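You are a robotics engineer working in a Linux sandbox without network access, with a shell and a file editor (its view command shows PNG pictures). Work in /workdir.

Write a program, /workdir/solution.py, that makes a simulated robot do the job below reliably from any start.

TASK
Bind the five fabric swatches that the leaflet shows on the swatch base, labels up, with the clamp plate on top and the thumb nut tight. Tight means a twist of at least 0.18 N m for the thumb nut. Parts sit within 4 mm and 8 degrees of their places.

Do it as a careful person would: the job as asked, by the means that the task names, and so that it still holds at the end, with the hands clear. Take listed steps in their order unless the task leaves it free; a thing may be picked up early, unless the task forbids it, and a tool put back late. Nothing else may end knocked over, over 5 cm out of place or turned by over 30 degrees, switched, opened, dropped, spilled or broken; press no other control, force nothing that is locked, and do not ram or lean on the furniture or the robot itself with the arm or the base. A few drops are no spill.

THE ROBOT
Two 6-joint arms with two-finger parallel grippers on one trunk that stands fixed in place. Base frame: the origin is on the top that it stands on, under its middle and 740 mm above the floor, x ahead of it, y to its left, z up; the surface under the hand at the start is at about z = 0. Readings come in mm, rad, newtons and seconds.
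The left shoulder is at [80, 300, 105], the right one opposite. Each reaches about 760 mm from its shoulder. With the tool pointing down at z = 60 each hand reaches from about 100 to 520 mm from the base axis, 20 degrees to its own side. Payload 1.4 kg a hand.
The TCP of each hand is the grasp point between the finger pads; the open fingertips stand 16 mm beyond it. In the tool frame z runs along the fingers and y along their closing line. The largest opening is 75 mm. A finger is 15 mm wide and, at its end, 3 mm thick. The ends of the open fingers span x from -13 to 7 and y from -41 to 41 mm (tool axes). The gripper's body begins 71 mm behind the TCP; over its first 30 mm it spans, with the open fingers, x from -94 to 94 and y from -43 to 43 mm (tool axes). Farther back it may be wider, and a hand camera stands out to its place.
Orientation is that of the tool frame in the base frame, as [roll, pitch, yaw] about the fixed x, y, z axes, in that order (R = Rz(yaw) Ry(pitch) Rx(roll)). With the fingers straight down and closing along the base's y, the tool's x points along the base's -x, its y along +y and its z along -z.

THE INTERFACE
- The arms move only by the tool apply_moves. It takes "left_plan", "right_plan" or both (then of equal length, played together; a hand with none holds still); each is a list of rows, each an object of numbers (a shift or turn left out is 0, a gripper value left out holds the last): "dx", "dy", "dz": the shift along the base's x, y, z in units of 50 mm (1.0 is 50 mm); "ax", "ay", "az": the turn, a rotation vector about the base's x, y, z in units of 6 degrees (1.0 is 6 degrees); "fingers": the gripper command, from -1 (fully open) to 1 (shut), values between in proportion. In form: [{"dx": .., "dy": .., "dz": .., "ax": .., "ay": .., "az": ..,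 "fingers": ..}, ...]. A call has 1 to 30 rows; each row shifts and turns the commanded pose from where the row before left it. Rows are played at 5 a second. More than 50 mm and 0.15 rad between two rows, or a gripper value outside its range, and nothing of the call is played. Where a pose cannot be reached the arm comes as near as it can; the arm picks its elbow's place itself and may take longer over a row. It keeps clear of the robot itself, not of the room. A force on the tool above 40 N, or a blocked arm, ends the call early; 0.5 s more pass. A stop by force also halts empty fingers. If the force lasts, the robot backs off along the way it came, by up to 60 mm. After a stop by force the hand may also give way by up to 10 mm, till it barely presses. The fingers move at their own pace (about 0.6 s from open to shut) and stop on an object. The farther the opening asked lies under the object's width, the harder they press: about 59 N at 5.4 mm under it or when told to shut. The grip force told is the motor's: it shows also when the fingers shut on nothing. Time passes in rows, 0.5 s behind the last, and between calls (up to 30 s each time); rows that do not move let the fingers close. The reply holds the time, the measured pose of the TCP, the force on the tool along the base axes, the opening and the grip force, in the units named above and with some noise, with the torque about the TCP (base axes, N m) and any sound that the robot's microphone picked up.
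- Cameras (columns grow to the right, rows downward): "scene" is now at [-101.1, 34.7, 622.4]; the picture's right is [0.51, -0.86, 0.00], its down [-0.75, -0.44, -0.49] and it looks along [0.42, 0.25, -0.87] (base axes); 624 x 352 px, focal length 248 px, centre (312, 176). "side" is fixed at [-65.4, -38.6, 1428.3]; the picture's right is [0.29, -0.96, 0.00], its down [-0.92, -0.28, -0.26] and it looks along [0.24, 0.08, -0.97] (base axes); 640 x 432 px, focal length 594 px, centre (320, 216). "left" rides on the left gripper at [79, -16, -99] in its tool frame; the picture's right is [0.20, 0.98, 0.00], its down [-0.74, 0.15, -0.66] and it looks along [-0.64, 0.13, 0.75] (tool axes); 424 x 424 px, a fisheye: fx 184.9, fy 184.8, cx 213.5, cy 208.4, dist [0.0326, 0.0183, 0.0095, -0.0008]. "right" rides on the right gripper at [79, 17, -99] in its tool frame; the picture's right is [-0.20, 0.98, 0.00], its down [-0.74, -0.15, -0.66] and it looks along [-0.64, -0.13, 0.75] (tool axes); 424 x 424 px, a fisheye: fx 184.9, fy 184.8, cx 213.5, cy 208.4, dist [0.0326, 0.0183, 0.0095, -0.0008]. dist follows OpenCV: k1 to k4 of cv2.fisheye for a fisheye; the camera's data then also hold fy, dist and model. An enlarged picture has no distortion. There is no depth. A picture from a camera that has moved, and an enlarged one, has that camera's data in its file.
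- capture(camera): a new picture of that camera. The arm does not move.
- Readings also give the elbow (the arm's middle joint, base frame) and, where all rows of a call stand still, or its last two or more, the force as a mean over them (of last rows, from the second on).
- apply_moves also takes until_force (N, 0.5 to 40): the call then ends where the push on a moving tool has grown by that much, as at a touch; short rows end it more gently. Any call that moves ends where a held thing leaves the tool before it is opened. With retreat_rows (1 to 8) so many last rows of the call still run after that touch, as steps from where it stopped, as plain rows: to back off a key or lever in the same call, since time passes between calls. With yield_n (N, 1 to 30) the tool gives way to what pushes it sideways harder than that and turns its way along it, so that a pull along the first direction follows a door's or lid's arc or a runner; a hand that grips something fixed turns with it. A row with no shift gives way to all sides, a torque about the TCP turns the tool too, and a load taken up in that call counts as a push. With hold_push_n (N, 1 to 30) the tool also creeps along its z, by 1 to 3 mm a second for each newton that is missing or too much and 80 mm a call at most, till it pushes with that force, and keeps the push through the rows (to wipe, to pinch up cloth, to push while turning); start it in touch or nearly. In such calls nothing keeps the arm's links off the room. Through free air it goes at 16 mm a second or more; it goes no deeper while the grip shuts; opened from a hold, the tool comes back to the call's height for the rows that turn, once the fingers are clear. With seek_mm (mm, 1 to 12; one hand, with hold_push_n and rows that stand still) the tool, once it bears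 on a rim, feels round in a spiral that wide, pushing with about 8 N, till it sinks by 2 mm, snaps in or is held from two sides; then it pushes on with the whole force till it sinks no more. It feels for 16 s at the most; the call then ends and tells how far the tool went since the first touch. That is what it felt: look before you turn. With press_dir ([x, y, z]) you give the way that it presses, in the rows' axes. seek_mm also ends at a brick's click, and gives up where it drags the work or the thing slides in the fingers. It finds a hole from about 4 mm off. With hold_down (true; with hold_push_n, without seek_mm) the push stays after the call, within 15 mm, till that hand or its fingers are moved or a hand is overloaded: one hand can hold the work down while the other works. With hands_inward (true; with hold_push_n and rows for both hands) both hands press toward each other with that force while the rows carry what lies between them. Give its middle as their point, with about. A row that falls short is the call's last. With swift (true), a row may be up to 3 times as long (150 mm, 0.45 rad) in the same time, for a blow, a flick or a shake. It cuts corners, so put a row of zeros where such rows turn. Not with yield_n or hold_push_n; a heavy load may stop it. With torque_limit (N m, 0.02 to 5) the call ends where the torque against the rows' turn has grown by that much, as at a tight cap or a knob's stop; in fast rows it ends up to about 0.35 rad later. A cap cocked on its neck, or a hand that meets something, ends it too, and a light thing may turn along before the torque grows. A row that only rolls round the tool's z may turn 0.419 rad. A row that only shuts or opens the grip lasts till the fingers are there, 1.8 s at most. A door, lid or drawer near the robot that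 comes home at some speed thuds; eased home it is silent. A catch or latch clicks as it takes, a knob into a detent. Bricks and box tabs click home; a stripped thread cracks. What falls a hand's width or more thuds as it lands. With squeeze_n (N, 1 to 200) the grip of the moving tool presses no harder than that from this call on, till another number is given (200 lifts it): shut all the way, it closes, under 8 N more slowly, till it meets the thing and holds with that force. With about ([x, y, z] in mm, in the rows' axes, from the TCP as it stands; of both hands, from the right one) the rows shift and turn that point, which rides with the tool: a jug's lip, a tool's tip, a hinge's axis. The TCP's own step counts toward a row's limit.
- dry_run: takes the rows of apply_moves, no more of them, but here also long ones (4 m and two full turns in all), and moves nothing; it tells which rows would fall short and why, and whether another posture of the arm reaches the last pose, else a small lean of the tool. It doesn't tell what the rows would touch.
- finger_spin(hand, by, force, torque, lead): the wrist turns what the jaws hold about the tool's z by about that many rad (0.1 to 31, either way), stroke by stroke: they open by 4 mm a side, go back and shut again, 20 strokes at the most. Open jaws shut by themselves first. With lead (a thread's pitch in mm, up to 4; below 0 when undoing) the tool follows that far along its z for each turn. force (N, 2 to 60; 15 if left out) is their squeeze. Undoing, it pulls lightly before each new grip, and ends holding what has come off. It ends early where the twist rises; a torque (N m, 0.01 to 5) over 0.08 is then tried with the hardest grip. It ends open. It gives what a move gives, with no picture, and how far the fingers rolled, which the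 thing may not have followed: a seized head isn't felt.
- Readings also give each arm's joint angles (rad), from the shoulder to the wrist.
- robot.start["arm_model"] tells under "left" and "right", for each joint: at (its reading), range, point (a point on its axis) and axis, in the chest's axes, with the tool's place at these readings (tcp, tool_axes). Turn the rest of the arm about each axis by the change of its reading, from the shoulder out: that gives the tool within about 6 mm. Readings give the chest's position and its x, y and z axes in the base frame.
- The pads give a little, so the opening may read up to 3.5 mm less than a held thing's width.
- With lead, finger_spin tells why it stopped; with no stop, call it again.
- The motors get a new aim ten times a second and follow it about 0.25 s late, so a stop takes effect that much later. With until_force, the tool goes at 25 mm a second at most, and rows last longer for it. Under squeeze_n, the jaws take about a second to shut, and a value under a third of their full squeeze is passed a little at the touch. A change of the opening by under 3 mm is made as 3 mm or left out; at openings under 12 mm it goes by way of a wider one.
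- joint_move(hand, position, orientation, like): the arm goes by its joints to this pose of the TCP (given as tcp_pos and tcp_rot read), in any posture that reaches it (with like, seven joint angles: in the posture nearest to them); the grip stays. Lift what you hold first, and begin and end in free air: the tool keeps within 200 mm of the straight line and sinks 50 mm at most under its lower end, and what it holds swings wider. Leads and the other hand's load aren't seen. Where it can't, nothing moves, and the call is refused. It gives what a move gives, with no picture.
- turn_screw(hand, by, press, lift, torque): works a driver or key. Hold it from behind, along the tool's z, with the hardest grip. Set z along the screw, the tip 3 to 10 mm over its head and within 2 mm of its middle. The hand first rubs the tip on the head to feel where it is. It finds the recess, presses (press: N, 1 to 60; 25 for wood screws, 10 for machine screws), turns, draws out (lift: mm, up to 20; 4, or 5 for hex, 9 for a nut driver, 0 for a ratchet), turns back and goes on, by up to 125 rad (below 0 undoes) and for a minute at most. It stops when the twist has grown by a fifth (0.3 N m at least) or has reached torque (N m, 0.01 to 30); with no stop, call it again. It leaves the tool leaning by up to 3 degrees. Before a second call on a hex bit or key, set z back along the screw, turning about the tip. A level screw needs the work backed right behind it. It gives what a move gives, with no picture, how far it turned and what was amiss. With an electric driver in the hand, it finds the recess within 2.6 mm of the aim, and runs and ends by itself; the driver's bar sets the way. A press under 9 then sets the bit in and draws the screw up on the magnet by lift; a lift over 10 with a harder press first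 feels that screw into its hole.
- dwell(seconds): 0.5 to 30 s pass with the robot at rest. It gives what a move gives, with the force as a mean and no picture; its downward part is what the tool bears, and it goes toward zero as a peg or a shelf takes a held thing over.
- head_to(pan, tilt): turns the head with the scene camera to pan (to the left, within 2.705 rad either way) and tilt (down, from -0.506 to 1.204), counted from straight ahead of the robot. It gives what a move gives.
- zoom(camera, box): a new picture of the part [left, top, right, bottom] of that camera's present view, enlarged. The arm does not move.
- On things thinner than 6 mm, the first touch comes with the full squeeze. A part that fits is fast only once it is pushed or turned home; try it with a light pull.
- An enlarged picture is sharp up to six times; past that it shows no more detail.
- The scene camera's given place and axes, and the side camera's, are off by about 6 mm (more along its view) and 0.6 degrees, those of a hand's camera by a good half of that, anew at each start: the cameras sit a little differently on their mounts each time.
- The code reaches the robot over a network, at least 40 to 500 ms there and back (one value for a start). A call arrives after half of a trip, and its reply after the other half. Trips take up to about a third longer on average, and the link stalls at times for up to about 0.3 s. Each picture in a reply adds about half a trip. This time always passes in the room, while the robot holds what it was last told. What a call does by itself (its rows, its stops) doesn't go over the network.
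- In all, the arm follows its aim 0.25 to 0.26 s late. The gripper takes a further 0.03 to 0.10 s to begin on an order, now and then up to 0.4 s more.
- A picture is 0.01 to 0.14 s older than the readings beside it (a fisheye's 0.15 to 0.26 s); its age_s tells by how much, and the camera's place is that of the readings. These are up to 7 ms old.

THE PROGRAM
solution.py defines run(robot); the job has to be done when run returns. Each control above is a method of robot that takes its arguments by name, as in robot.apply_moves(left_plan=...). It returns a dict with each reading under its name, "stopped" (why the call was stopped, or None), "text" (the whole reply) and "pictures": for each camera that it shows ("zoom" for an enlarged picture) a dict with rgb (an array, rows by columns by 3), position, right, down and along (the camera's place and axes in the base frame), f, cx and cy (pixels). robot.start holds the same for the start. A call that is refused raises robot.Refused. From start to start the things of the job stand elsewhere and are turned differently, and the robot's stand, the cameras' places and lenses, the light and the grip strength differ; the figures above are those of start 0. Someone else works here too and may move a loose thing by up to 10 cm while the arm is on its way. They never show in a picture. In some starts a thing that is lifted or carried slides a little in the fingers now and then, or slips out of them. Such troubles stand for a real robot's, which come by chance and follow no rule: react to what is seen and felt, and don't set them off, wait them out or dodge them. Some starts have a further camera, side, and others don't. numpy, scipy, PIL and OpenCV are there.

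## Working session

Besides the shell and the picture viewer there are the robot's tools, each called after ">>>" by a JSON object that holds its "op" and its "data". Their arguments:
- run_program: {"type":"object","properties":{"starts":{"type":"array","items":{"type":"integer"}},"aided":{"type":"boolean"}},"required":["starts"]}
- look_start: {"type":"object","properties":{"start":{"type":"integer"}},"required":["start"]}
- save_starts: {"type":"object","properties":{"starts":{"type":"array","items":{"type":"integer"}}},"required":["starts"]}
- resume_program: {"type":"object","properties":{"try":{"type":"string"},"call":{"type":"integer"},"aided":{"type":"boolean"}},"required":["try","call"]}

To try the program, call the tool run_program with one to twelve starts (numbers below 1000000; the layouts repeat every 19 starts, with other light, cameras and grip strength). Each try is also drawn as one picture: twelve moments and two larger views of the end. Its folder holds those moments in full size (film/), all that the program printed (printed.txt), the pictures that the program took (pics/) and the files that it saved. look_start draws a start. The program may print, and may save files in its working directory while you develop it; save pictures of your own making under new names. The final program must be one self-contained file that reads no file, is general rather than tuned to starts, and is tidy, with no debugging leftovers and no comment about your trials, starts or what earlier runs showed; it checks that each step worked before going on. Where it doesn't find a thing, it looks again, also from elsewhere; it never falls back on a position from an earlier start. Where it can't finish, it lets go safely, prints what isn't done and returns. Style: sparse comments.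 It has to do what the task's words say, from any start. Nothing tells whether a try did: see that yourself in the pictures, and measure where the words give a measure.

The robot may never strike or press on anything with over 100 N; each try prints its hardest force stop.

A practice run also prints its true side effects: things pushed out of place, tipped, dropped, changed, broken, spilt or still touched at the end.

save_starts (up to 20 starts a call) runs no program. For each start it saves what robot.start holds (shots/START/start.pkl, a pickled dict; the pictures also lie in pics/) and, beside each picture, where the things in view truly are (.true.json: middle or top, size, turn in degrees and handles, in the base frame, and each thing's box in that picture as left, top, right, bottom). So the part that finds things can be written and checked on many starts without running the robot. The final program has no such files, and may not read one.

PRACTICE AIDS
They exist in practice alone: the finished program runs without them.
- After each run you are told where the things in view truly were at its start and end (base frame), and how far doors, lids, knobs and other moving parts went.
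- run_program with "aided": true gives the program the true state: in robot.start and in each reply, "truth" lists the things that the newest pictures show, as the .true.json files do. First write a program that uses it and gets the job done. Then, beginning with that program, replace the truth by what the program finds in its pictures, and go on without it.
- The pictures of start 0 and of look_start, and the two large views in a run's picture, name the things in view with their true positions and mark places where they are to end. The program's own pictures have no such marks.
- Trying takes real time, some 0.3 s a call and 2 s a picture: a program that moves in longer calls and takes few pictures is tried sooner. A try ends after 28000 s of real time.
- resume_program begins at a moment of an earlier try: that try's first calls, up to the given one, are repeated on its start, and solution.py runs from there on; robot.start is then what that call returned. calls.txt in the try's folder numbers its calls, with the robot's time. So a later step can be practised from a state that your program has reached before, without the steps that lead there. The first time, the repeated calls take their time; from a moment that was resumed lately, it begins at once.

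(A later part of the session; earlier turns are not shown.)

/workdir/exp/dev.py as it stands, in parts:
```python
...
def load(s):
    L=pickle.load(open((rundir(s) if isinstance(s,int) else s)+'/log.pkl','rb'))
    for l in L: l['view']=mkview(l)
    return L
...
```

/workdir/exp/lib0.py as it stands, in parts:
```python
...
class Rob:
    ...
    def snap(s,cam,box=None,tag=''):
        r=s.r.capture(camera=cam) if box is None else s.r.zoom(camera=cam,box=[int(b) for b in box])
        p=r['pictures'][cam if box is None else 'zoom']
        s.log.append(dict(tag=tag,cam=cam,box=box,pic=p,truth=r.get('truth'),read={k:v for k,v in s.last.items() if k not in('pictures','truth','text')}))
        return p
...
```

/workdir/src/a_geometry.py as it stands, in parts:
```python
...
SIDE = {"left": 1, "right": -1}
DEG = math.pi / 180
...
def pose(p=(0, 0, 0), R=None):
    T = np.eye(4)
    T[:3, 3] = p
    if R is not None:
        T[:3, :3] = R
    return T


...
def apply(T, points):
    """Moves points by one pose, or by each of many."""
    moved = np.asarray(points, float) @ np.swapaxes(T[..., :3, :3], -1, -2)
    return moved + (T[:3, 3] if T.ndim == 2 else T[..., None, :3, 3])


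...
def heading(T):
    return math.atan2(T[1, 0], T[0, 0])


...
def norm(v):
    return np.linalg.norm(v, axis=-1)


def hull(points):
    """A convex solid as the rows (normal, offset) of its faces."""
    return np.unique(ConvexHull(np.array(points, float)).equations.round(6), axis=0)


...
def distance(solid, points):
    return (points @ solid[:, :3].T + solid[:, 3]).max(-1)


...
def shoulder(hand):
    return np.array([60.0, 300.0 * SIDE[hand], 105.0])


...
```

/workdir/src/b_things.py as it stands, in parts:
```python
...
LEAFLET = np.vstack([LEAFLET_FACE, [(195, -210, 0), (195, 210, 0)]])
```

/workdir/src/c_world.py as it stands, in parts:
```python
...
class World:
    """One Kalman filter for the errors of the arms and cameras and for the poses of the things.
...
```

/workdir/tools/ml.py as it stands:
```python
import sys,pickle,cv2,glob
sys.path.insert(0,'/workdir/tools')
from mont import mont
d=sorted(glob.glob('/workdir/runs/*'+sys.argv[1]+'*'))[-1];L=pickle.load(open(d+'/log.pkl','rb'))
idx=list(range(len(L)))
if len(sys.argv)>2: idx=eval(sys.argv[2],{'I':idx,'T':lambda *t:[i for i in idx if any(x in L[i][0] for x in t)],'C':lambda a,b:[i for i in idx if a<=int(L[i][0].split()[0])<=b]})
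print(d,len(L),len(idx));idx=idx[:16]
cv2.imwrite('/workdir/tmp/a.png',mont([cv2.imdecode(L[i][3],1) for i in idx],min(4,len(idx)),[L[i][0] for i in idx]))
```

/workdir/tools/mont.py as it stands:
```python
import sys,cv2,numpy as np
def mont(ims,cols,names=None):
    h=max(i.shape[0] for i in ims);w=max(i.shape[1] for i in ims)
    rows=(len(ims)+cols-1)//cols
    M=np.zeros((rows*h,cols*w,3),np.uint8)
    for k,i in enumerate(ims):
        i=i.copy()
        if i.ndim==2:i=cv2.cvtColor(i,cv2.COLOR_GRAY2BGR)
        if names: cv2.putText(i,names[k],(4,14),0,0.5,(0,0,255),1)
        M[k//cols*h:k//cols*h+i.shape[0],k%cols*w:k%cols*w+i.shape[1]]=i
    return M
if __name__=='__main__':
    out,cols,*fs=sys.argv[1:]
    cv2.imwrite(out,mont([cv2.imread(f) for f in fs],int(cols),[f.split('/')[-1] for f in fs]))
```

>>> {"op": "run_program", "data": {"starts": [44,45,46,47,48,49,50,51]}}

```text
start 44: the program ran to its end; ended at 819 s after 507 calls; force stops 0; side effects: none; picture: runs/025_start44/film.png
truly, at the start (base frame, mm): swatch base middle [319.0, 173.0, 44.0], turned -87.0 degrees; blue swatch middle [481.0, -251.0, 5.0], turned -92.0 degrees; green swatch middle [385.0, 286.0, 5.0], turned -98.0 degrees; orange swatch middle [245.0, 473.0, 5.0], turned -91.0 degrees; brown swatch middle [255.0, 15.0, 5.0], turned 95.0 degrees; cream swatch middle [425.0, 396.0, 5.0], turned -97.0 degrees; clamp plate middle [447.0, -43.0, 5.0], turned -54.0 degrees; thumb nut middle [420.0, -125.0, 7.0], turned 9.0 degrees; pink catalogue middle [354.0, -405.0, 9.0], turned -93.0 degrees; leaflet middle [613.0, 146.0, 133.0], turned -89.0 degrees; purple swatch middle [304.0, -70.0, 5.0], turned 90.0 degrees; grey swatch middle [304.0, 550.0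, 5.0], turned 90.0 degrees; brown catalogue middle [364.0, 705.0, 9.0], turned -86.0 degrees
truly, at the end (base frame, mm): swatch base middle [319.0, 173.0, 44.0], turned -87.0 degrees; blue swatch middle [327.0, 174.0, 23.0], turned -88.0 degrees; green swatch middle [339.0, 174.0, 33.0], turned -88.0 degrees; orange swatch middle [352.0, 175.0, 43.0], turned -87.0 degrees; brown swatch middle [365.0, 175.0, 53.0], turned -87.0 degrees; cream swatch middle [377.0, 176.0, 63.0], turned -87.0 degrees; clamp plate middle [398.0, 176.0, 73.0], turned 93.0 degrees; thumb nut middle [412.0, 178.0, 85.0], turned -6.0 degrees; grey swatch middle [304.0, 550.0, 5.0], turned 90.0 degrees; pink catalogue middle [354.0, -405.0, 9.0], turned -93.0 degrees; brown catalogue middle [364.0, 705.0, 9.0], turned -86.0 degrees
Trying again: the blue part is not where it was.
Done: the swatches are bound and the nut is tight.
END 7 calls 507 pecks 8 3 real 906

start 45: the program ran to its end; ended at 867 s after 464 calls; force stops 0; side effects: none; picture: runs/025_start45/film.png
truly, at the start (base frame, mm): swatch base middle [368.0, 3.0, 44.0], turned -91.0 degrees; blue swatch middle [481.0, -178.0, 5.0], turned 179.0 degrees; green swatch middle [174.0, 176.0, 5.0], turned -158.0 degrees; orange swatch middle [354.0, 321.0, 5.0], turned -91.0 degrees; brown swatch middle [304.0, -120.0, 5.0], turned -99.0 degrees; cream swatch middle [425.0, 178.0, 5.0], turned -87.0 degrees; clamp plate middle [525.0, -383.0, 5.0], turned 57.0 degrees; thumb nut middle [361.0, -282.0, 7.0], turned -98.0 degrees; purple swatch middle [354.0, -220.0, 5.0], turned 90.0 degrees; grey swatch middle [354.0, 400.0, 5.0], turned 90.0 degrees; brown catalogue middle [414.0, 555.0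, 9.0], turned -86.0 degrees; pink catalogue middle [404.0, -555.0, 9.0], turned -93.0 degrees; leaflet middle [649.0, 62.0, 133.0], turned -91.0 degrees
truly, at the end (base frame, mm): swatch base middle [227.0, 7.0, 44.0], turned -90.0 degrees; blue swatch middle [236.0, 6.0, 23.0], turned -91.0 degrees; green swatch middle [248.0, 6.0, 33.0], turned -90.0 degrees; orange swatch middle [260.0, 6.0, 43.0], turned -89.0 degrees; brown swatch middle [273.0, 5.0, 53.0], turned -90.0 degrees; cream swatch middle [285.0, 6.0, 63.0], turned -91.0 degrees; clamp plate middle [306.0, 6.0, 73.0], turned 91.0 degrees; thumb nut middle [320.0, 6.0, 85.0], turned 27.0 degrees; grey swatch middle [354.0, 400.0, 5.0], turned 90.0 degrees; brown catalogue middle [414.0, 555.0, 9.0], turned -86.0 degrees; pink catalogue middle [404.0, -555.0, 9.0], turned -93.0 degrees; purple swatch middle [354.0, -220.0, 5.0], turned 90.0 degrees
Trying again: the cream part has been moved.
Done: the swatches are bound and the nut is tight.
END 7 calls 464 pecks 8 5 real 1014

start 46: the program ran to its end; ended at 1380 s after 1014 calls; force stops 0; side effects: none; picture: runs/025_start46/film.png
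truly, at the start (base frame, mm): swatch base middle [359.0, 145.0, 44.0], turned -80.0 degrees; blue swatch middle [332.0, -166.0, 5.0], turned -94.0 degrees; green swatch middle [292.0, 272.0, 5.0], turned 94.0 degrees; orange swatch middle [255.0, 356.0, 5.0], turned -91.0 degrees; brown swatch middle [315.0, 6.0, 5.0], turned -91.0 degrees; cream swatch middle [413.0, 371.0, 5.0], turned 84.0 degrees; clamp plate middle [278.0, -265.0, 5.0], turned 138.0 degrees; thumb nut middle [108.0, -155.0, 7.0], turned -58.0 degrees; pink catalogue middle [354.0, -405.0, 9.0], turned -93.0 degrees; leaflet middle [616.0, 153.0, 133.0], turned -88.0 degrees; purple swatch middle [304.0, -70.0, 5.0], turned 90.0 degrees; grey swatch middle [304.0, 550.0, 5.0], turned 90.0 degrees; brown catalogue middle [364.0, 705.0, 9.0], turned -86.0 degrees
truly, at the end (base frame, mm): swatch base middle [328.0, 142.0, 44.0], turned -81.0 degrees; blue swatch middle [334.0, 143.0, 23.0], turned -81.0 degrees; green swatch middle [347.0, 143.0, 33.0], turned -80.0 degrees; orange swatch middle [361.0, 146.0, 43.0], turned -81.0 degrees; brown swatch middle [373.0, 149.0, 53.0], turned -81.0 degrees; cream swatch middle [384.0, 150.0, 63.0], turned -80.0 degrees; clamp plate middle [405.0, 153.0, 73.0], turned -80.0 degrees; thumb nut middle [419.0, 156.0, 85.0], turned -3.0 degrees; grey swatch middle [304.0, 550.0, 5.0], turned 90.0 degrees; pink catalogue middle [354.0, -405.0, 9.0], turned -93.0 degrees; brown catalogue middle [364.0, 705.0, 9.0], turned -86.0 degrees
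Trying again: there is no room round the blue part.
Trying again: the hand does not get round the green part.
Trying again: the hand does not get round the green part.
Trying again: the hand does not get round the nut part.
Done: the swatches are bound and the nut is tight.
END 7 calls 1014 pecks 10 12 real 1263

start 47: the program ran to its end; ended at 650 s after 446 calls; force stops 0; side effects: none; picture: runs/025_start47/film.png
truly, at the start (base frame, mm): swatch base middle [343.0, -131.0, 44.0], turned -90.0 degrees; blue swatch middle [350.0, -417.0, 5.0], turned -91.0 degrees; green swatch middle [178.0, 39.0, 5.0], turned 9.0 degrees; orange swatch middle [343.0, 217.0, 5.0], turned -87.0 degrees; brown swatch middle [421.0, -240.0, 5.0], turned -90.0 degrees; cream swatch middle [374.0, 70.0, 5.0], turned -15.0 degrees; clamp plate middle [612.0, -404.0, 5.0], turned 50.0 degrees; thumb nut middle [121.0, -372.0, 7.0], turned -153.0 degrees; grey swatch middle [354.0, 300.0, 5.0], turned 90.0 degrees; purple swatch middle [354.0, -320.0, 5.0], turned 90.0 degrees; brown catalogue middle [414.0, 455.0, 9.0], turned -86.0 degrees; leaflet middle [632.0, -27.0, 133.0], turned -97.0 degrees; pink catalogue middle [404.0, -655.0, 9.0], turned -93.0 degrees
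truly, at the end (base frame, mm): swatch base middle [316.0, -131.0, 44.0], turned -90.0 degrees; blue swatch middle [323.0, -131.0, 23.0], turned -90.0 degrees; green swatch middle [335.0, -131.0, 33.0], turned -91.0 degrees; orange swatch middle [349.0, -131.0, 43.0], turned -91.0 degrees; brown swatch middle [360.0, -132.0, 53.0], turned -90.0 degrees; cream swatch middle [372.0, -132.0, 63.0], turned -90.0 degrees; clamp plate middle [394.0, -131.0, 73.0], turned 91.0 degrees; thumb nut middle [121.0, -372.0, 7.0], turned -153.0 degrees; brown catalogue middle [414.0, 455.0, 9.0], turned -86.0 degrees; grey swatch middle [354.0, 300.0, 5.0], turned 90.0 degrees; pink catalogue middle [404.0, -655.0, 9.0], turned -93.0 degrees; purple swatch middle [354.0, -320.0, 5.0], turned 90.0 degrees
Trying again: no hand can take the nut part or find room for it.
Trying again: no hand can take the nut part or find room for it.
Trying again: no hand can take the nut part or find room for it.
Trying again: no hand can take the nut part or find room for it.
Trying again: no hand can take the nut part or find room for it.
Trying again: no hand can take the nut part or find room for it.
Trying again: no hand can take the nut part or find room for it.
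Trying again: no hand can take the nut part or find room for it.
Trying again: no hand can take the nut part or find room for it.
Trying again: no hand can take the nut part or find room for it.
Trying again: no hand can take the nut part or find room for it.
Trying again: no hand can take the nut part or find room for it.
Trying again: no hand can take the nut part or find room for it.
Trying again: no hand can take the nut part or find room for it.
Trying again: no hand can take the nut part or find room for it.
Trying again: no hand can take the nut part or find room for it.
Trying again: no hand can take the nut part or find room for it.
Trying again: no hand can take the nut part or find room for it.
Trying again: no hand can take the nut part or find room for it.
Trying again: no hand can take the nut part or find room for it.
Trying again: no hand can take the nut part or find room for it.
Trying again: no hand can take the nut part or find room for it.
Trying again: no hand can take the nut part or find room for it.
Trying again: no hand can take the nut part or find room for it.
Trying again: no hand can take the nut part or find room for it.
Trying again: no hand can take the nut part or find room for it.
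Trying again: no hand can take the nut part or find room for it.
Trying again: no hand can take the nut part or find room for it.
Trying again: no hand can take the nut part or find room for it.
Trying again: no hand can take the nut part or find room for it.
Trying again: no hand can take the nut part or find room for it.
Not done: the nut part is not on the posts; the nut is not tight.
END 6 calls 446 pecks 7 9 real 535

start 48: the program ran to its end; ended at 985 s after 623 calls; force stops 0; side effects: none; picture: runs/025_start48/film.png
truly, at the start (base frame, mm): swatch base middle [344.0, 130.0, 44.0], turned -87.0 degrees; blue swatch middle [360.0, -193.0, 5.0], turned -89.0 degrees; green swatch middle [354.0, 230.0, 5.0], turned 90.0 degrees; orange swatch middle [206.0, 337.0, 5.0], turned -108.0 degrees; brown swatch middle [408.0, -30.0, 5.0], turned -86.0 degrees; cream swatch middle [440.0, 332.0, 5.0], turned 70.0 degrees; clamp plate middle [349.0, -308.0, 5.0], turned -144.0 degrees; thumb nut middle [566.0, -271.0, 7.0], turned 126.0 degrees; pink catalogue middle [404.0, -455.0, 9.0], turned -93.0 degrees; purple swatch middle [354.0, -120.0, 5.0], turned 90.0 degrees; grey swatch middle [354.0, 500.0, 5.0], turned 90.0 degrees; leaflet middle [623.0, -7.0, 133.0], turned -86.0 degrees; brown catalogue middle [414.0, 655.0, 9.0], turned -86.0 degrees
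truly, at the end (base frame, mm): swatch base middle [314.0, 126.0, 44.0], turned -88.0 degrees; blue swatch middle [322.0, 125.0, 23.0], turned -87.0 degrees; green swatch middle [335.0, 125.0, 33.0], turned -87.0 degrees; orange swatch middle [346.0, 126.0, 43.0], turned -87.0 degrees; brown swatch middle [359.0, 127.0, 53.0], turned -87.0 degrees; cream swatch middle [371.0, 127.0, 63.0], turned -87.0 degrees; clamp plate middle [392.0, 129.0, 73.0], turned -88.0 degrees; thumb nut middle [407.0, 129.0, 85.0], turned 98.0 degrees; grey swatch middle [354.0, 500.0, 5.0], turned 90.0 degrees; pink catalogue middle [404.0, -455.0, 9.0], turned -93.0 degrees; brown catalogue middle [414.0, 655.0, 9.0], turned -86.0 degrees
Done: the swatches are bound and the nut is tight.
END 7 calls 623 pecks 8 8 real 1014

start 49: the program ran to its end; ended at 1154 s after 604 calls; force stops 0; side effects: none; picture: runs/025_start49/film.png
truly, at the start (base frame, mm): swatch base middle [370.0, 115.0, 44.0], turned -91.0 degrees; blue swatch middle [510.0, -254.0, 5.0], turned -63.0 degrees; green swatch middle [270.0, 222.0, 5.0], turned -82.0 degrees; orange swatch middle [353.0, 417.0, 5.0], turned -88.0 degrees; brown swatch middle [356.0, -20.0, 5.0], turned -99.0 degrees; cream swatch middle [410.0, 331.0, 5.0], turned -90.0 degrees; clamp plate middle [334.0, -308.0, 5.0], turned -32.0 degrees; thumb nut middle [232.0, -228.0, 7.0], turned -37.0 degrees; pink catalogue middle [404.0, -455.0, 9.0], turned -93.0 degrees; purple swatch middle [354.0, -120.0, 5.0], turned 90.0 degrees; grey swatch middle [354.0, 500.0, 5.0], turned 90.0 degrees; leaflet middle [634.0, 84.0, 133.0], turned -96.0 degrees; brown catalogue middle [414.0, 655.0, 9.0], turned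 -86.0 degrees
truly, at the end (base frame, mm): swatch base middle [315.0, 125.0, 44.0], turned -85.0 degrees; blue swatch middle [323.0, 124.0, 23.0], turned -85.0 degrees; green swatch middle [334.0, 124.0, 33.0], turned -84.0 degrees; orange swatch middle [347.0, 126.0, 43.0], turned -84.0 degrees; brown swatch middle [360.0, 128.0, 53.0], turned -85.0 degrees; cream swatch middle [373.0, 129.0, 63.0], turned -85.0 degrees; clamp plate middle [393.0, 131.0, 73.0], turned 96.0 degrees; thumb nut middle [407.0, 132.0, 85.0], turned -162.0 degrees; grey swatch middle [354.0, 500.0, 5.0], turned 90.0 degrees; pink catalogue middle [404.0, -455.0, 9.0], turned -93.0 degrees; brown catalogue middle [414.0, 655.0, 9.0], turned -86.0 degrees
Trying again: row 1 steps farther than a row can; nothing moved.
Done: the swatches are bound and the nut is tight.
END 7 calls 604 pecks 8 16 real 1144

start 50: the program ran to its end; ended at 1033 s after 591 calls; force stops 0; side effects: none; picture: runs/025_start50/film.png
truly, at the start (base frame, mm): swatch base middle [348.0, 150.0, 44.0], turned -95.0 degrees; blue swatch middle [439.0, -160.0, 5.0], turned 92.0 degrees; green swatch middle [299.0, 273.0, 5.0], turned 94.0 degrees; orange swatch middle [334.0, 461.0, 5.0], turned -91.0 degrees; brown swatch middle [288.0, 17.0, 5.0], turned -76.0 degrees; cream swatch middle [392.0, 365.0, 5.0], turned 81.0 degrees; clamp plate middle [212.0, -222.0, 5.0], turned 25.0 degrees; thumb nut middle [146.0, -101.0, 7.0], turned -67.0 degrees; pink catalogue middle [404.0, -405.0, 9.0], turned -93.0 degrees; leaflet middle [635.0, 238.0, 133.0], turned -89.0 degrees; purple swatch middle [354.0, -70.0, 5.0], turned 90.0 degrees; grey swatch middle [354.0, 550.0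, 5.0], turned 90.0 degrees; brown catalogue middle [414.0, 705.0, 9.0], turned -86.0 degrees
truly, at the end (base frame, mm): swatch base middle [324.0, 149.0, 44.0], turned -96.0 degrees; blue swatch middle [332.0, 147.0, 23.0], turned -95.0 degrees; green swatch middle [343.0, 147.0, 33.0], turned -96.0 degrees; orange swatch middle [356.0, 146.0, 43.0], turned -96.0 degrees; brown swatch middle [368.0, 145.0, 53.0], turned -96.0 degrees; cream swatch middle [381.0, 143.0, 63.0], turned -97.0 degrees; clamp plate middle [401.0, 142.0, 73.0], turned 85.0 degrees; thumb nut middle [416.0, 140.0, 85.0], turned 172.0 degrees; grey swatch middle [354.0, 550.0, 5.0], turned 90.0 degrees; pink catalogue middle [404.0, -405.0, 9.0], turned -93.0 degrees; brown catalogue middle [414.0, 705.0, 9.0], turned -86.0 degrees
Done: the swatches are bound and the nut is tight.
END 7 calls 591 pecks 9 6 real 1017

start 51: the program ran to its end; ended at 1103 s after 756 calls; force stops 0; side effects: none; picture: runs/025_start51/film.png
truly, at the start (base frame, mm): swatch base middle [364.0, 106.0, 44.0], turned -74.0 degrees; blue swatch middle [366.0, -199.0, 5.0], turned -94.0 degrees; green swatch middle [284.0, 248.0, 5.0], turned 90.0 degrees; orange swatch middle [365.0, 406.0, 5.0], turned -89.0 degrees; brown swatch middle [348.0, -37.0, 5.0], turned 98.0 degrees; cream swatch middle [486.0, 270.0, 5.0], turned -69.0 degrees; clamp plate middle [339.0, -296.0, 5.0], turned 121.0 degrees; thumb nut middle [188.0, -45.0, 7.0], turned -137.0 degrees; pink catalogue middle [404.0, -455.0, 9.0], turned -93.0 degrees; purple swatch middle [354.0, -120.0, 5.0], turned 90.0 degrees; grey swatch middle [354.0, 500.0, 5.0], turned 90.0 degrees; leaflet middle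 [619.0, -31.0, 133.0], turned -89.0 degrees; brown catalogue middle [414.0, 655.0, 9.0], turned -86.0 degrees
truly, at the end (base frame, mm): swatch base middle [274.0, 101.0, 44.0], turned -74.0 degrees; blue swatch middle [282.0, 103.0, 23.0], turned -74.0 degrees; green swatch middle [293.0, 107.0, 33.0], turned -75.0 degrees; orange swatch middle [305.0, 110.0, 43.0], turned -75.0 degrees; brown swatch middle [317.0, 112.0, 53.0], turned -75.0 degrees; cream swatch middle [330.0, 116.0, 63.0], turned -73.0 degrees; clamp plate middle [349.0, 121.0, 73.0], turned -74.0 degrees; thumb nut middle [363.0, 126.0, 85.0], turned 156.0 degrees; grey swatch middle [354.0, 500.0, 5.0], turned 90.0 degrees; pink catalogue middle [404.0, -455.0, 9.0], turned -93.0 degrees; brown catalogue middle [414.0, 655.0, 9.0], turned -86.0 degrees
Trying again: the base part has been moved.
Done: the swatches are bound and the nut is tight.
END 7 calls 756 pecks 10 22 real 1220
```

View /workdir/runs/025_start45/film.png

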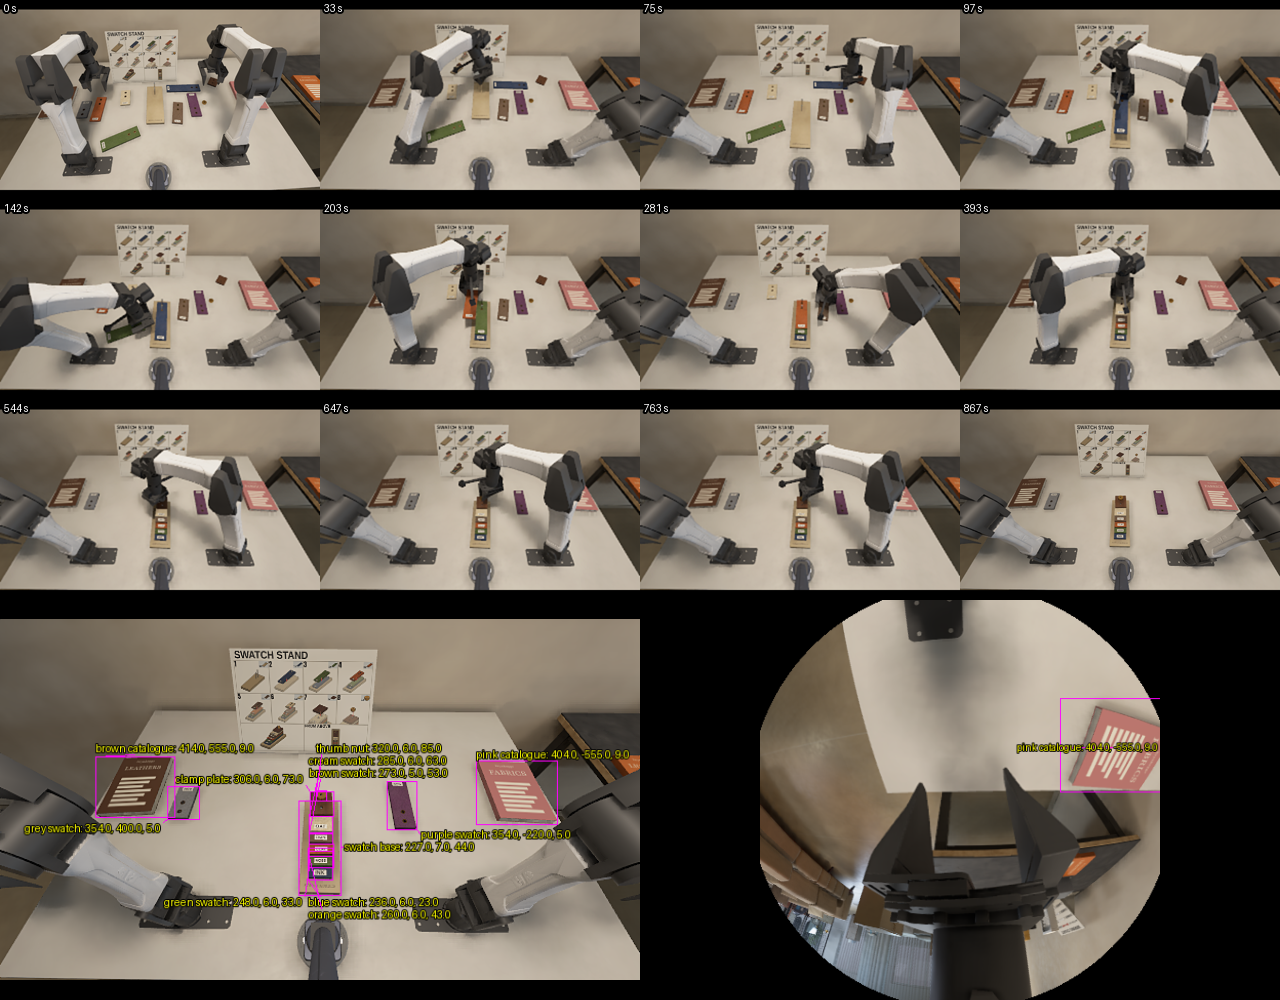

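```bash
cd /workdir && cat > tools/pk.py <<'EOF'
import sys,glob,re,numpy as np,collections
first=collections.Counter();sec=collections.Counter();rows=[]
for d in sorted(glob.glob('/workdir/runs/%s*'%sys.argv[1])):
    out=[];n0=n1=0
    for l in open(d+'/events.txt'):
        if ' peck 0' in l: n0+=1
        if ' peck 1' in l: n1+=1
        if ' second ' in l or 'start_nut' in l: out.append('%d/%d%s'%(n0,n1,'!'*('False' in l)));n0=n1=0
    print(d[-7:],*out)
EOF
python3 tools/pk.py 025; grep -h -E "peck 1|centre|second" runs/025_start51/events.txt | cut -c12-150
```

```text
start44 1/0 1/0 1/1 1/0 1/2 1/0 2/0
start45 1/0 1/0 1/1 1/3 1/0 1/1 2/0
start46 1/0 1/2 1/0 1/0 2/9 2/1 2/0
start47 1/3 1/2 1/1 1/2 1/0 2/1
start48 1/2 1/0 1/0 1/0 1/1 1/5 2/0
start49 1/5 1/1 1/1 1/0 1/7 1/2 2/0
start50 2/1 1/1 1/1 1/1 1/0 1/2 2/0
start51 1/16! 2/3 1/0 1/0 1/1 1/1 1/1 2/0
  centre [-2.46 -1.04]
  peck 1 blue [-2.46 -1.04] 0.8 at [-1.91 -1.62] sunk 2.3 now [-1.67 -1.51 73.73] [-0.02 -0.06 -0.01] Fz 18.2
  peck 1 blue [-2.46 -1.04] 2.0 at [-2.17 -1.28] sunk 1.4 now [-1.95 -1.7  74.64] [-0.11 -0.22  1.04] Fz 8.0
  peck 1 blue [-2.46 -1.04] 3.2 at [-1.92 -1.97] sunk 2.4 now [-1.84 -2.13 73.61] [-0.16 -0.44  2.15] Fz 17.7
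  peck 1 blue [-2.46 -1.04] 4.4 at [-2.02 -1.38] sunk 2.3 now [-1.88 -1.81 73.7 ] [ 0.07 -0.35  3.45] Fz 17.5
  centre [-2.65 -0.91]
  peck 1 blue [-2.65 -0.91] -0.8 at [-2.41 -1.93] sunk 2.6 now [-2.35 -2.07 73.4 ] [-0.2  -0.93 -0.88] Fz 16.9
  peck 1 blue [-2.65 -0.91] -2.0 at [-2.38 -1.24] sunk 2.3 now [-2.31 -1.59 73.72] [-0.27 -0.67 -2.1 ] Fz 16.6
  peck 1 blue [-2.65 -0.91] -3.2 at [-2.93 -1.08] sunk 2.1 now [-2.91 -1.19 73.87] [ 0.15 -0.16 -3.05] Fz 13.8
  peck 1 blue [-2.65 -0.91] -4.4 at [-2.81 -1.13] sunk 0.9 now [-2.61 -1.25 75.07] [ 0.11 -0.13 -4.47] Fz 11.4
  centre [-2.33 -0.56]
  peck 1 blue [-2.33 -0.56] 0.8 at [-1.91 -0.96] sunk 2.4 now [-1.85 -1.16 73.6 ] [-0.02 -0.06 -0.03] Fz 15.5
  peck 1 blue [-2.33 -0.56] 2.0 at [-1.68 -0.67] sunk 2.2 now [-1.7  -0.71 73.8 ] [-0.09 -0.33  1.26] Fz 16.1
  peck 1 blue [-2.33 -0.56] 3.2 at [-2.   -1.49] sunk 2.2 now [-1.99 -1.8  73.8 ] [ 0.03 -0.25  2.43] Fz 15.2
  peck 1 blue [-2.33 -0.56] 4.4 at [-2.06 -1.29] sunk 2.2 now [-1.88 -1.69 73.78] [ 0.16 -0.23  3.38] Fz 15.1
  centre [-1.9  -0.72]
  peck 1 blue [-1.9  -0.72] -0.8 at [-1.72 -1.28] sunk 2.2 now [-1.72 -1.33 73.8 ] [ 0.09 -0.08 -0.99] Fz 14.0
  peck 1 blue [-1.9  -0.72] -2.0 at [-1.85 -1.39] sunk 0.9 now [-1.81 -1.5  75.06] [-0.07  0.11 -2.06] Fz 14.1
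  peck 1 blue [-1.9  -0.72] -3.2 at [-1.45 -1.12] sunk 1.9 now [-1.14 -1.15 74.11] [ 0.1   0.2  -3.03] Fz 19.4
  peck 1 blue [-1.9  -0.72] -4.4 at [-1.68 -0.64] sunk 1.1 now [-1.64 -0.74 74.93] [ 0.    0.21 -4.36] Fz 13.3
 second False [-1.64 -0.74 74.93] [ 0.    0.21 -4.36]
  centre [-2.27  0.03]
  peck 1 blue [-2.27  0.03] 0.8 at [-2.13 -0.12] sunk 2.3 now [-1.91 -0.   73.67] [ 1.04 -0.18  0.04] Fz 14.3
  peck 1 blue [-2.27  0.03] 2.0 at [-2.17 -0.44] sunk 1.2 now [-1.94 -0.4  74.8 ] [ 0.87 -0.32  1.09] Fz 10.1
  peck 1 blue [-2.27  0.03] 3.2 at [-1.76 -0.64] sunk 6.7 now [-1.53 -1.02 69.27] [ 1.03 -0.2   2.15] Fz 2.1
 second True [-1.53 -1.02 69.27] [ 1.03 -0.2   2.15]
 second True [-2.09 -2.31 68.22] [-1.59 -0.94  0.08]
 second True [-0.49 -0.27 69.14] [ 1.08 -0.19 -0.8 ]
  centre [-1.08  0.11]
  peck 1 brown [-1.08  0.11] 0.8 at [-0.74  0.19] sunk 5.7 now [-0.79  0.14 70.34] [0.84 0.06 0.4 ] Fz 2.3
 second True [-0.79  0.14 70.34] [0.84 0.06 0.4 ]
  centre [-2.41 -0.4 ]
  peck 1 cream [-2.41 -0.4 ] 0.8 at [-1.87 -0.12] sunk 6.5 now [-1.51 -0.21 69.45] [-0.9  -0.69  1.21] Fz 2.6
 second True [-1.51 -0.21 69.45] [-0.9  -0.69  1.21]
  centre [-1.85 -0.11]
  peck 1 plate [-1.85 -0.11] 0.8 at [-1.01 -0.41] sunk 7.0 now [-0.65 -0.18 69.01] [-0.21 -0.1   1.17] Fz 2.0
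 second True [-0.65 -0.18 69.01] [-0.21 -0.1   1.17]
```

```bash
cd /workdir && grep -v -E "peck 1|study|route" runs/025_start51/events.txt | cut -c1-170 | head -64; echo; grep -B8 -A6 -E "FAIL" runs/025_start46/events.txt | grep -v route| cut -c1-170 | head -90
```

```text
   5    5.2 == step
   5    5.2 search
  13    6.5 == step
  13    6.5 shift_base
  16   25.0    doubt ['base']
  16   25.0   FAIL the base part has been moved
  16   25.0 recover
  17   27.0 == step
  17   27.0 take blue right (86.7,0.0,17.0|-0.0)
  24   43.3   inspect ['blue'] True
  29   48.0  round [ 0.09  0.76 -0.11] F [-0.5, -0.8, 2.9] trim [ 1.02 -3.62  1.19]
  30   49.7  fingers 0 -> 55.1 56.0
  31   51.7 put_down blue right (39.5,-122.2,0.0|-6.4)
  40   67.6 == step
  40   67.6 take blue left (17.3,-0.0,17.8|-0.0)
  48   91.6   inspect ['blue'] True
  53   96.6  round [-0.54  0.96 -1.34] F [1.3, 0.8, 2.6] trim [-5.86 -0.78 -3.14]
  54   98.3  fingers 0 -> 55.2 56.3
  55  100.5 sight blue left
  58  109.5   doubt ['green']
  60  111.4  inspect ['base', 'blue'] True [-11.32 -48.35  97.77] [ 0.06 -0.28 -0.73]
  79  130.2 peck 0 blue [0. 0.] 0.0 at [ 0.11 -1.06] sunk 6.4 now [ 0.07 -1.35 80.62] [-0.48  0.05 -0.59] Fz 1.7
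  86  141.6  centre [-2.46 -1.04]
 130  188.5  centre [-2.65 -0.91]
 170  231.7  centre [-2.33 -0.56]
 219  282.4  centre [-1.9  -0.72]
 245  309.2 second False [-1.64 -0.74 74.93] [ 0.    0.21 -4.36]
 246  310.8 sight blue left
 251  316.0  inspect ['base', 'blue'] True [-11.47 -48.47  98.99] [ 0.37  0.74 -0.92]
 263  329.1 peck 0 blue [ 0.   -0.75] 0.0 at [-0.13 -1.88] sunk 3.1 now [-0.01 -2.35 83.87] [ 1.12  0.06 -0.45] Fz 14.3
 282  347.4 peck 0 blue [ 0.   -0.25] 0.0 at [ 0.23 -0.24] sunk 6.7 now [-0.4   0.32 80.29] [ 0.91 -0.14 -0.67] Fz 2.4
 288  357.2  centre [-2.27  0.03]
 313  381.9 second True [-1.53 -1.02 69.27] [ 1.03 -0.2   2.15]
 313  381.9 lower blue left
 317  389.6  inspect ['base', 'blue'] True [-0.37 -0.43 17.91] [ 0.01 -0.01  0.11]
 317  389.6 == step
 317  389.6 take green left (19.5,0.0,18.0|180.0)
 322  396.5   inspect ['green'] True
 327  401.3  round [ 0.28  1.12 -0.3 ] F [-0.9, 0.6, 2.9] trim [ 0.31 -1.38 -3.79]
 328  403.1  fingers 0 -> 55.2 55.5
 329  405.3 sight green left
 334  414.9  inspect ['base', 'green'] True [-12.12  44.65  97.87] [-1.13 -0.85 -0.5 ]
 346  428.0 peck 0 green [0. 0.] 0.0 at [-0.64 -0.44] sunk 7.1 now [-1.35 -0.65 79.9 ] [-1.26 -0.83  0.18] Fz 2.2
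 348  431.0 second True [-2.09 -2.31 68.22] [-1.59 -0.94  0.08]
 348  431.0 lower green left
 353  439.3  inspect ['base', 'green'] True [-0.53 -0.46 27.99] [ 0.    0.   -0.34]
 353  439.3 == step
 353  439.3 take orange left (17.3,-0.0,17.8|-0.0)
 358  449.4   inspect ['orange'] True
 363  454.3  round [-0.34  0.21 -0.23] F [-1.0, -0.6, 2.2] trim [ 0.85  0.15 -2.66]
 364  456.1  fingers 0 -> 55.2 55.8
 365  458.3 sight orange left
 369  463.2  inspect ['base', 'orange'] True [ -9.41 -49.    96.44] [ 0.69 -0.54 -0.73]
 376  471.5 peck 0 orange [-0.25 -0.25] 0.0 at [-0.18 -0.23] sunk 5.0 now [-0.09 -0.53 81.96] [ 0.93 -0.33 -0.77] Fz 2.3
 378  474.7 second True [-0.49 -0.27 69.14] [ 1.08 -0.19 -0.8 ]
 378  474.7 lower orange left
 382  481.0  inspect ['base', 'orange'] True [ 0.64 -0.16 37.87] [ 0.01 -0.   -0.69]
 382  481.0 == step
 382  481.0 take brown left (15.0,0.0,17.0|-0.0)
 388  492.8   inspect ['brown'] True
 393  497.8  round [-0.1  -0.16 -0.98] F [0.5, -2.3, 6.9] trim [-2.16 -2.57 -3.69]
 394  499.5  fingers 0 -> 55.5 55.6
 395  501.8 sight brown left
 400  512.1  inspect ['base', 'brown'] True [-13.91 -44.91  99.79] [ 0.14  0.36 -1.8 ]

 290  332.8  round [-0.3   0.41 -0.33] F [-1.2, -0.2, 2.4] trim [ 0.84 -0.61 -1.64]
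 291  334.9  fingers 0 -> 55.2 53.9
 292  337.1 put_down blue right (217.6,-142.3,0.0|135.1)
 294  339.9  study right blu pur bro pla nut | lost brown book grey
 301  349.5 == step
 301  349.5 take blue left (17.3,-0.0,17.8|-0.0)
 306  365.4   study left pB blu pur bro pla nut | lost brown book grey
 306  365.4   FAIL there is no room round the blue part
 306  365.4 recover
 308  368.1 == step
 308  368.1 take blue right (-5.0,0.0,17.0|180.0)
 314  387.4   study right bas blu pur bro pla | lost brown book grey
 316  389.4   inspect ['blue'] True
--
 403  502.9  fingers 0 -> 55.2 53.8
 404  504.9 put_down green left (135.6,150.3,0.0|64.3)
 406  507.9  study left bas gre cre gre | lost brown book
 413  516.7 == step
 413  516.7 take green left (17.3,-0.0,17.8|-0.0)
 416  525.1   study left bas blu gre pur bro | lost brown book
 418  527.0   inspect ['green'] True
 423  531.8   FAIL the hand does not get round the green part
 423  531.8 recover
 425  534.8 == step
 425  534.8 take green left (19.5,-0.0,17.8|-0.0)
 428  537.9   study left bas gre pur bro | lost brown book
 430  539.8   inspect ['green'] True
 433  542.4   FAIL the hand does not get round the green part
 433  542.4 recover
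 435  545.3 == step
 435  545.3 take green left (15.0,0.0,17.0|-0.0)
 438  548.8   study left bas blu gre bro | lost brown book
 440  550.7   inspect ['green'] True
 445  555.0  round [ 0.89 -1.1  -0.45] F [0.0, -2.3, 6.2] trim [ 3.03 -0.57 -1.9 ]
--
 825 1014.8 lower plate left
 829 1018.9  inspect ['base', 'plate'] True [-0.13  0.01 67.92] [0.   0.01 0.82]
 829 1018.9 == step
 829 1018.9 take nut left (0.0,0.0,18.0|-20.0)
 833 1030.2    doubt ['purple']
 833 1030.2   study left nut | lost brown book
 835 1032.1   inspect ['nut'] True
 843 1039.7   FAIL the hand does not get round the nut part
 843 1039.7 recover
 845 1042.8 == step
 845 1042.8 take nut left (0.0,0.0,18.0|-160.0)
 850 1055.2   study left pB pur nut | lost brown book
 852 1057.1   inspect ['nut'] True
 863 1067.0  round [-0.01 -0.67 -1.49] F [-1.7, 2.4, 1.7] trim [ 1.71 -2.88 -1.31]
```

```bash
cd /workdir && grep -n -B12 -A8 "recover" runs/025_start49/events.txt | cut -c1-200; grep -n -i "refus\|farther" runs/025_start49/calls.txt | cut -c1-300
```

```text
151- 463  795.5   inspect ['nut'] True
152- 468  802.4  round [ 0.78  0.84 -0.45] F [0.0, 0.0, 2.7] trim [ 4.37 -0.15 -2.17]
153- 469  804.2  fingers 0 -> 24.8 59.8
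154- 470  806.7 sight nut left
155- 470  806.7  route left 3 [[165.0, -89.0, 64.0], [351.0, 79.0, 126.0], [383.0, 132.0, 120.0]]
156- 472  811.1  study left bas gre ora bro cre pla nut | lost brown book
157- 474  813.9  inspect ['base', 'nut'] True [28.21 -3.08 98.14] [ 0.24 -1.7   0.14]
158- 482  826.3 peck 0 nut [0. 4.] 0.0 at [0.15 4.07] sunk 2.2 now [ 0.23  4.2  84.8 ] [ 0.88 -0.69  0.99] Fz 14.1
159- 494  842.9 peck 0 nut [0. 0.] 0.0 at [ 0.94 -0.28] sunk 5.1 now [ 1.51 -0.24 81.91] [ 0.68 -0.88  1.06] Fz 7.6
160- 494  842.9 start_nut left
161- 497  853.9  turn 8 -232 Tz 0.11 w 24.8 z 81.9
162- 498  855.9 == step
163: 499  855.9 recover
164- 502  861.5 == step
165- 503  863.1 route left 3 [[407.0, 122.0, 121.0], [358.0, 166.0, 137.0], [404.0, 124.0, 134.0]]
166- 506  873.1 inspect ['base', 'nut'] True [ 0.09  0.13 84.05] [-0.04  0.01 -0.  ]
167- 513  882.8 fingers 0 -> 24.6 60.0
168- 515  895.5 turn 120 -116 Tz 0.04 w 24.6 z 84.0
169- 516  897.4 == step
170- 519  906.7 inspect ['base', 'nut'] True [-0.    0.02 82.96] [ 0.01  0.02 -0.  ]
171- 523  912.7 fingers 0 -> 24.4 60.4
--
194- 579 1089.9 inspect ['base', 'nut'] True [ 0.08  0.1  79.5 ] [-0.04  0.    0.  ]
195- 583 1095.8 fingers 0 -> 24.4 60.1
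196- 585 1109.1 turn 120 -116 Tz 0.09 w 24.4 z 79.5
197- 586 1111.1 == step
198- 589 1120.4 inspect ['base', 'nut'] True [ 0.09  0.1  78.85] [-0.04  0.01 -0.  ]
199- 593 1126.3 fingers 0 -> 24.2 60.1
200- 594 1132.6  STOP stopped in row 12 (left hand): the torque grew by the amount asked; the commanded pose is now the measured one
201- 594 1132.6 turn 120 72 Tz -0.21 w 24.2 z 78.8
202- 595 1134.8 turn 72 62 Tz 0.34 w 24.2 z 78.8
203- 596 1136.5 turn 62 58 Tz 0.41 w 24.2 z 78.8
204- 597 1138.3 turn 58 54 Tz 0.47 w 24.2 z 78.8
205- 600 1142.0 inspect ['base', 'nut'] True [ 0.12 -0.09 78.24] [-0.    0.03  0.  ]
206: 600 1142.0 recover
207: 603 1152.6 recover
```

```bash
cd /workdir && sed -n '419,424p;836,844p' runs/025_start46/calls.txt | cut -c1-330; grep -E "take|put_down|shift_base|sight" runs/025_start46/events.txt | cut -c1-90; python3 tools/ml.py 025_start46 'C(416,418)+C(428,430)+C(833,835)+C(850,852)'
```

```text
419 528.1 s apply_moves
420 528.9 s apply_moves
421 529.9 s apply_moves
422 530.6 s apply_moves
423 531.8 s apply_moves
424 533.0 s dwell
836 1033.2 s apply_moves
837 1034.0 s apply_moves
838 1035.0 s apply_moves
839 1035.8 s apply_moves
840 1036.9 s apply_moves
841 1037.7 s apply_moves
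842 1038.7 s apply_moves
843 1039.7 s apply_moves
844 1040.8 s dwell
  13    6.1 shift_base
  31   41.0 shift_base
  50   61.8 shift_base
  69   82.3 shift_base
  88  103.1 shift_base
 107  123.8 shift_base
 126  144.4 shift_base
 145  165.0 shift_base
 164  185.8 shift_base
 183  206.5 shift_base
 202  227.9 shift_base
 221  248.7 shift_base
 240  270.0 shift_base
 259  290.6 shift_base
 278  311.6 take blue right (45.0,0.0,17.0|-0.0)
 292  337.1 put_down blue right (217.6,-142.3,0.0|135.1)
 301  349.5 take blue left (17.3,-0.0,17.8|-0.0)
 308  368.1 take blue right (-5.0,0.0,17.0|180.0)
 323  397.4 put_down blue right (159.3,-15.4,0.0|119.5)
 332  409.3 shift_base
 352  440.0 take blue left (17.3,-0.0,17.8|-0.0)
 365  457.0 sight blue left
 392  490.6 take green left (145.0,0.0,17.0|180.0)
 404  504.9 put_down green left (135.6,150.3,0.0|64.3)
 413  516.7 take green left (17.3,-0.0,17.8|-0.0)
 425  534.8 take green left (19.5,-0.0,17.8|-0.0)
 435  545.3 take green left (15.0,0.0,17.0|-0.0)
 447  558.9 put_down green left (153.2,-4.5,0.0|119.5)
 456  570.9 take green left (17.3,-0.0,17.8|-0.0)
 468  584.0 sight green left
 517  640.0 take orange left (17.3,-0.0,17.8|-0.0)
 529  655.4 sight orange left
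 552  682.7 take brown left (19.5,-0.0,17.8|-0.0)
 564  697.5 sight brown left
 594  730.5 take cream left (-5.0,0.0,17.0|180.0)
 606  745.7 put_down cream left (386.3,361.9,0.0|-83.7)
 615  758.3 take cream left (17.3,-0.0,17.8|-0.0)
 627  776.7 sight cream left
 733  890.8 take plate right (15.0,0.0,17.0|180.0)
 746  913.2 put_down plate right (162.3,-71.9,0.0|170.9)
 755  927.2 take plate left (17.3,-0.0,17.8|-0.0)
 770  956.8 sight plate left
 829 1018.9 take nut left (0.0,0.0,18.0|-20.0)
 845 1042.8 take nut left (0.0,0.0,18.0|-160.0)
 865 1070.6 sight nut left
/workdir/runs/025_start46 122 8
```

View /workdir/tmp/a.png

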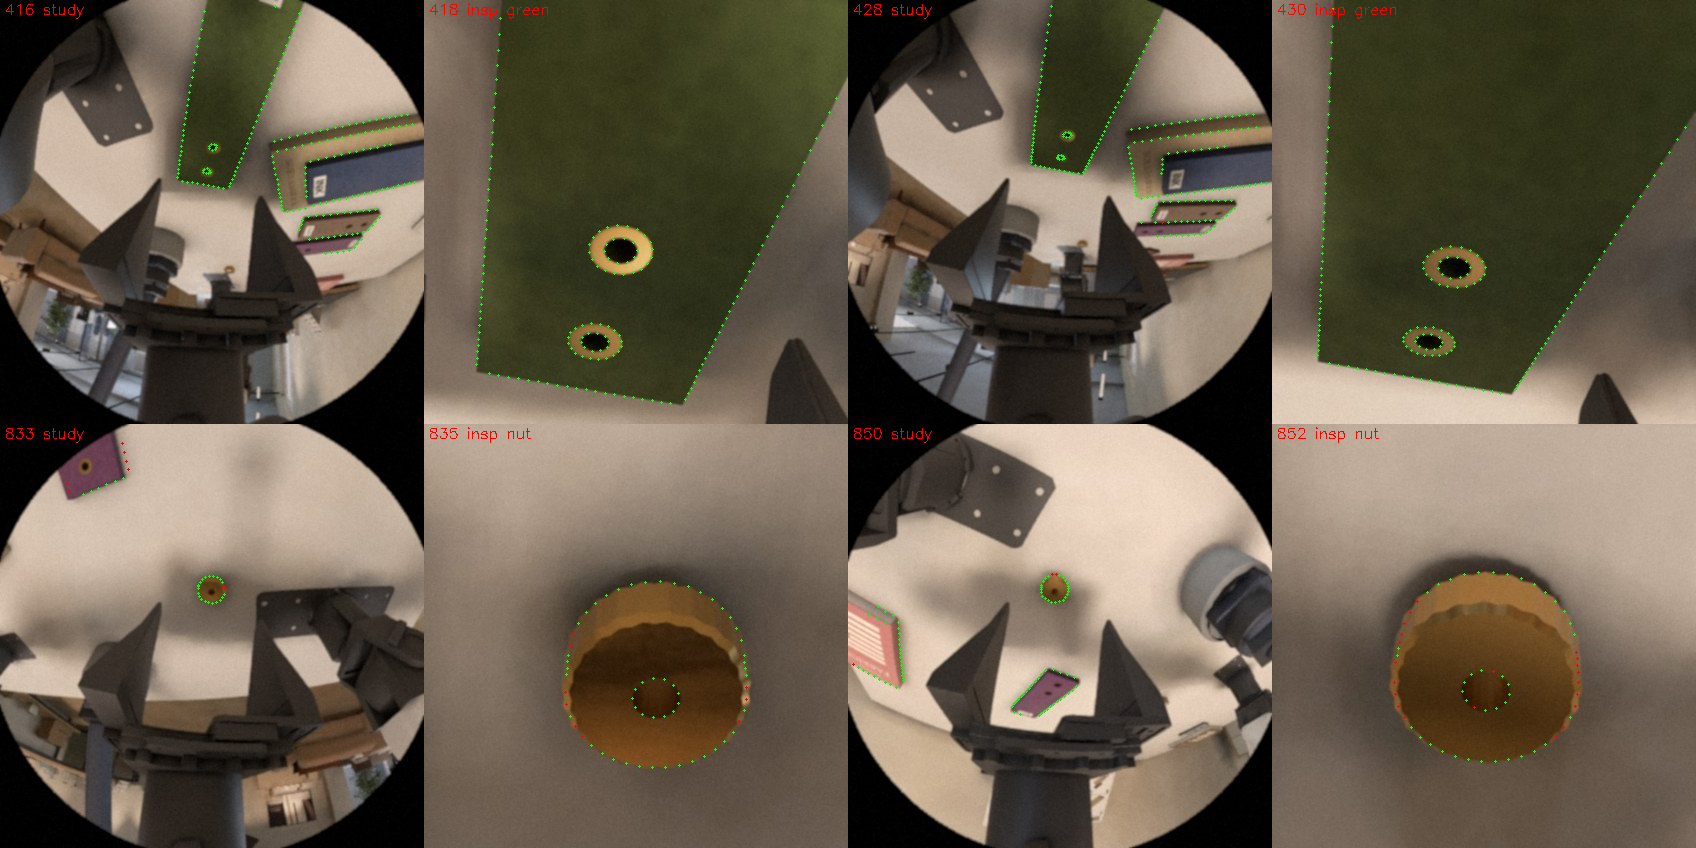

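```bash
cd /workdir && sed -n 1,26p runs/025_start46/events.txt | cut -c1-150; python3 - <<'EOF'
import pickle,zlib,sys
sys.path.insert(0,'exp')
from dev import *
S=pickle.load(open('runs/025_start46/snap.pkl','rb'))
for k in sorted(S)[1:18]:
    w=pickle.loads(zlib.decompress(S[k]))[0];W=World();W.__dict__.update(w);T=W.pose('base')
    print(k,T[:2,3],'%.1f'%(heading(T)/DEG),[round(norm((T[:3,3]-shoulder(h))[:2])) for h in SIDE],round(distance(hull(apply(W.leaflet,LEAFLET)),apply(T,(0,0,100)))),W.leaflet[:2,3])
EOF
```

```text
   5    5.0 == step
   5    5.0 search
  13    6.1  study scene pB bas blu gre ora pur bro cre pla nut | lost brown book grey
  13    6.1 == step
  13    6.1 shift_base
  16   23.5   study left bas gre bro | lost brown book grey
  18   25.0   inspect ['base'] True
  26   33.5  round [ 0.5   0.09 -0.64] F [1.6, -0.8, 2.2] trim [ 0.57 -1.14 -2.49]
  27   34.8  fingers 0 -> 35.5 54.1
  31   41.0  study left bas gre bro | lost brown book grey
  31   41.0 == step
  31   41.0 shift_base
  35   45.4   study left bas gre bro | lost brown book grey
  37   47.0   inspect ['base'] True
  45   55.1  round [-0.84  0.88  0.08] F [-0.8, 0.4, 2.2] trim [ 1.94 -0.27 -1.6 ]
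  46   56.5  fingers 0 -> 35.5 53.6
  50   61.8  study left bas gre bro | lost brown book grey
  50   61.8 == step
  50   61.8 shift_base
  54   66.2   study left bas gre bro | lost brown book grey
  56   67.8   inspect ['base'] True
  64   75.8  round [-1.23  0.22 -0.47] F [-0.5, -0.1, 2.5] trim [ 4.47 -0.72 -3.57]
  65   77.2  fingers 0 -> 35.5 54.0
  69   82.3  study left bas gre bro | lost brown book grey
  69   82.3 == step
  69   82.3 shift_base
13 [453.56 160.21] -170.3 [418, 606] 120 [535. 150.]
31 [423.54 158.4 ] -170.3 [390, 585] 146 [535. 150.]
50 [423.75 158.81] -170.3 [390, 586] 146 [535. 150.]
69 [423.04 158.38] -170.5 [390, 585] 146 [535. 150.]
88 [422.69 158.44] -170.4 [389, 585] 147 [535. 150.]
107 [423.18 159.64] -170.2 [389, 586] 146 [535. 150.]
126 [423.03 160.01] -170.1 [389, 586] 146 [535. 150.]
145 [422.81 160.37] -170.0 [389, 586] 146 [535. 150.]
164 [422.35 160.08] -170.1 [388, 586] 147 [535. 150.]
183 [422.33 160.24] -170.1 [388, 586] 147 [535. 150.]
202 [422.05 160.56] -170.0 [388, 586] 147 [535. 150.]
221 [422.1  160.78] -169.9 [388, 586] 147 [535. 150.]
240 [421.93 160.45] -170.0 [388, 586] 147 [535. 150.]
259 [421.32 160.54] -170.0 [387, 585] 148 [535. 150.]
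278 [421.01 161.28] -169.8 [387, 586] 148 [535. 150.]
301 [420.97 161.2 ] -169.9 [387, 586] 148 [535. 150.]
308 [420.98 161.09] -169.9 [387, 586] 148 [535. 150.]
```

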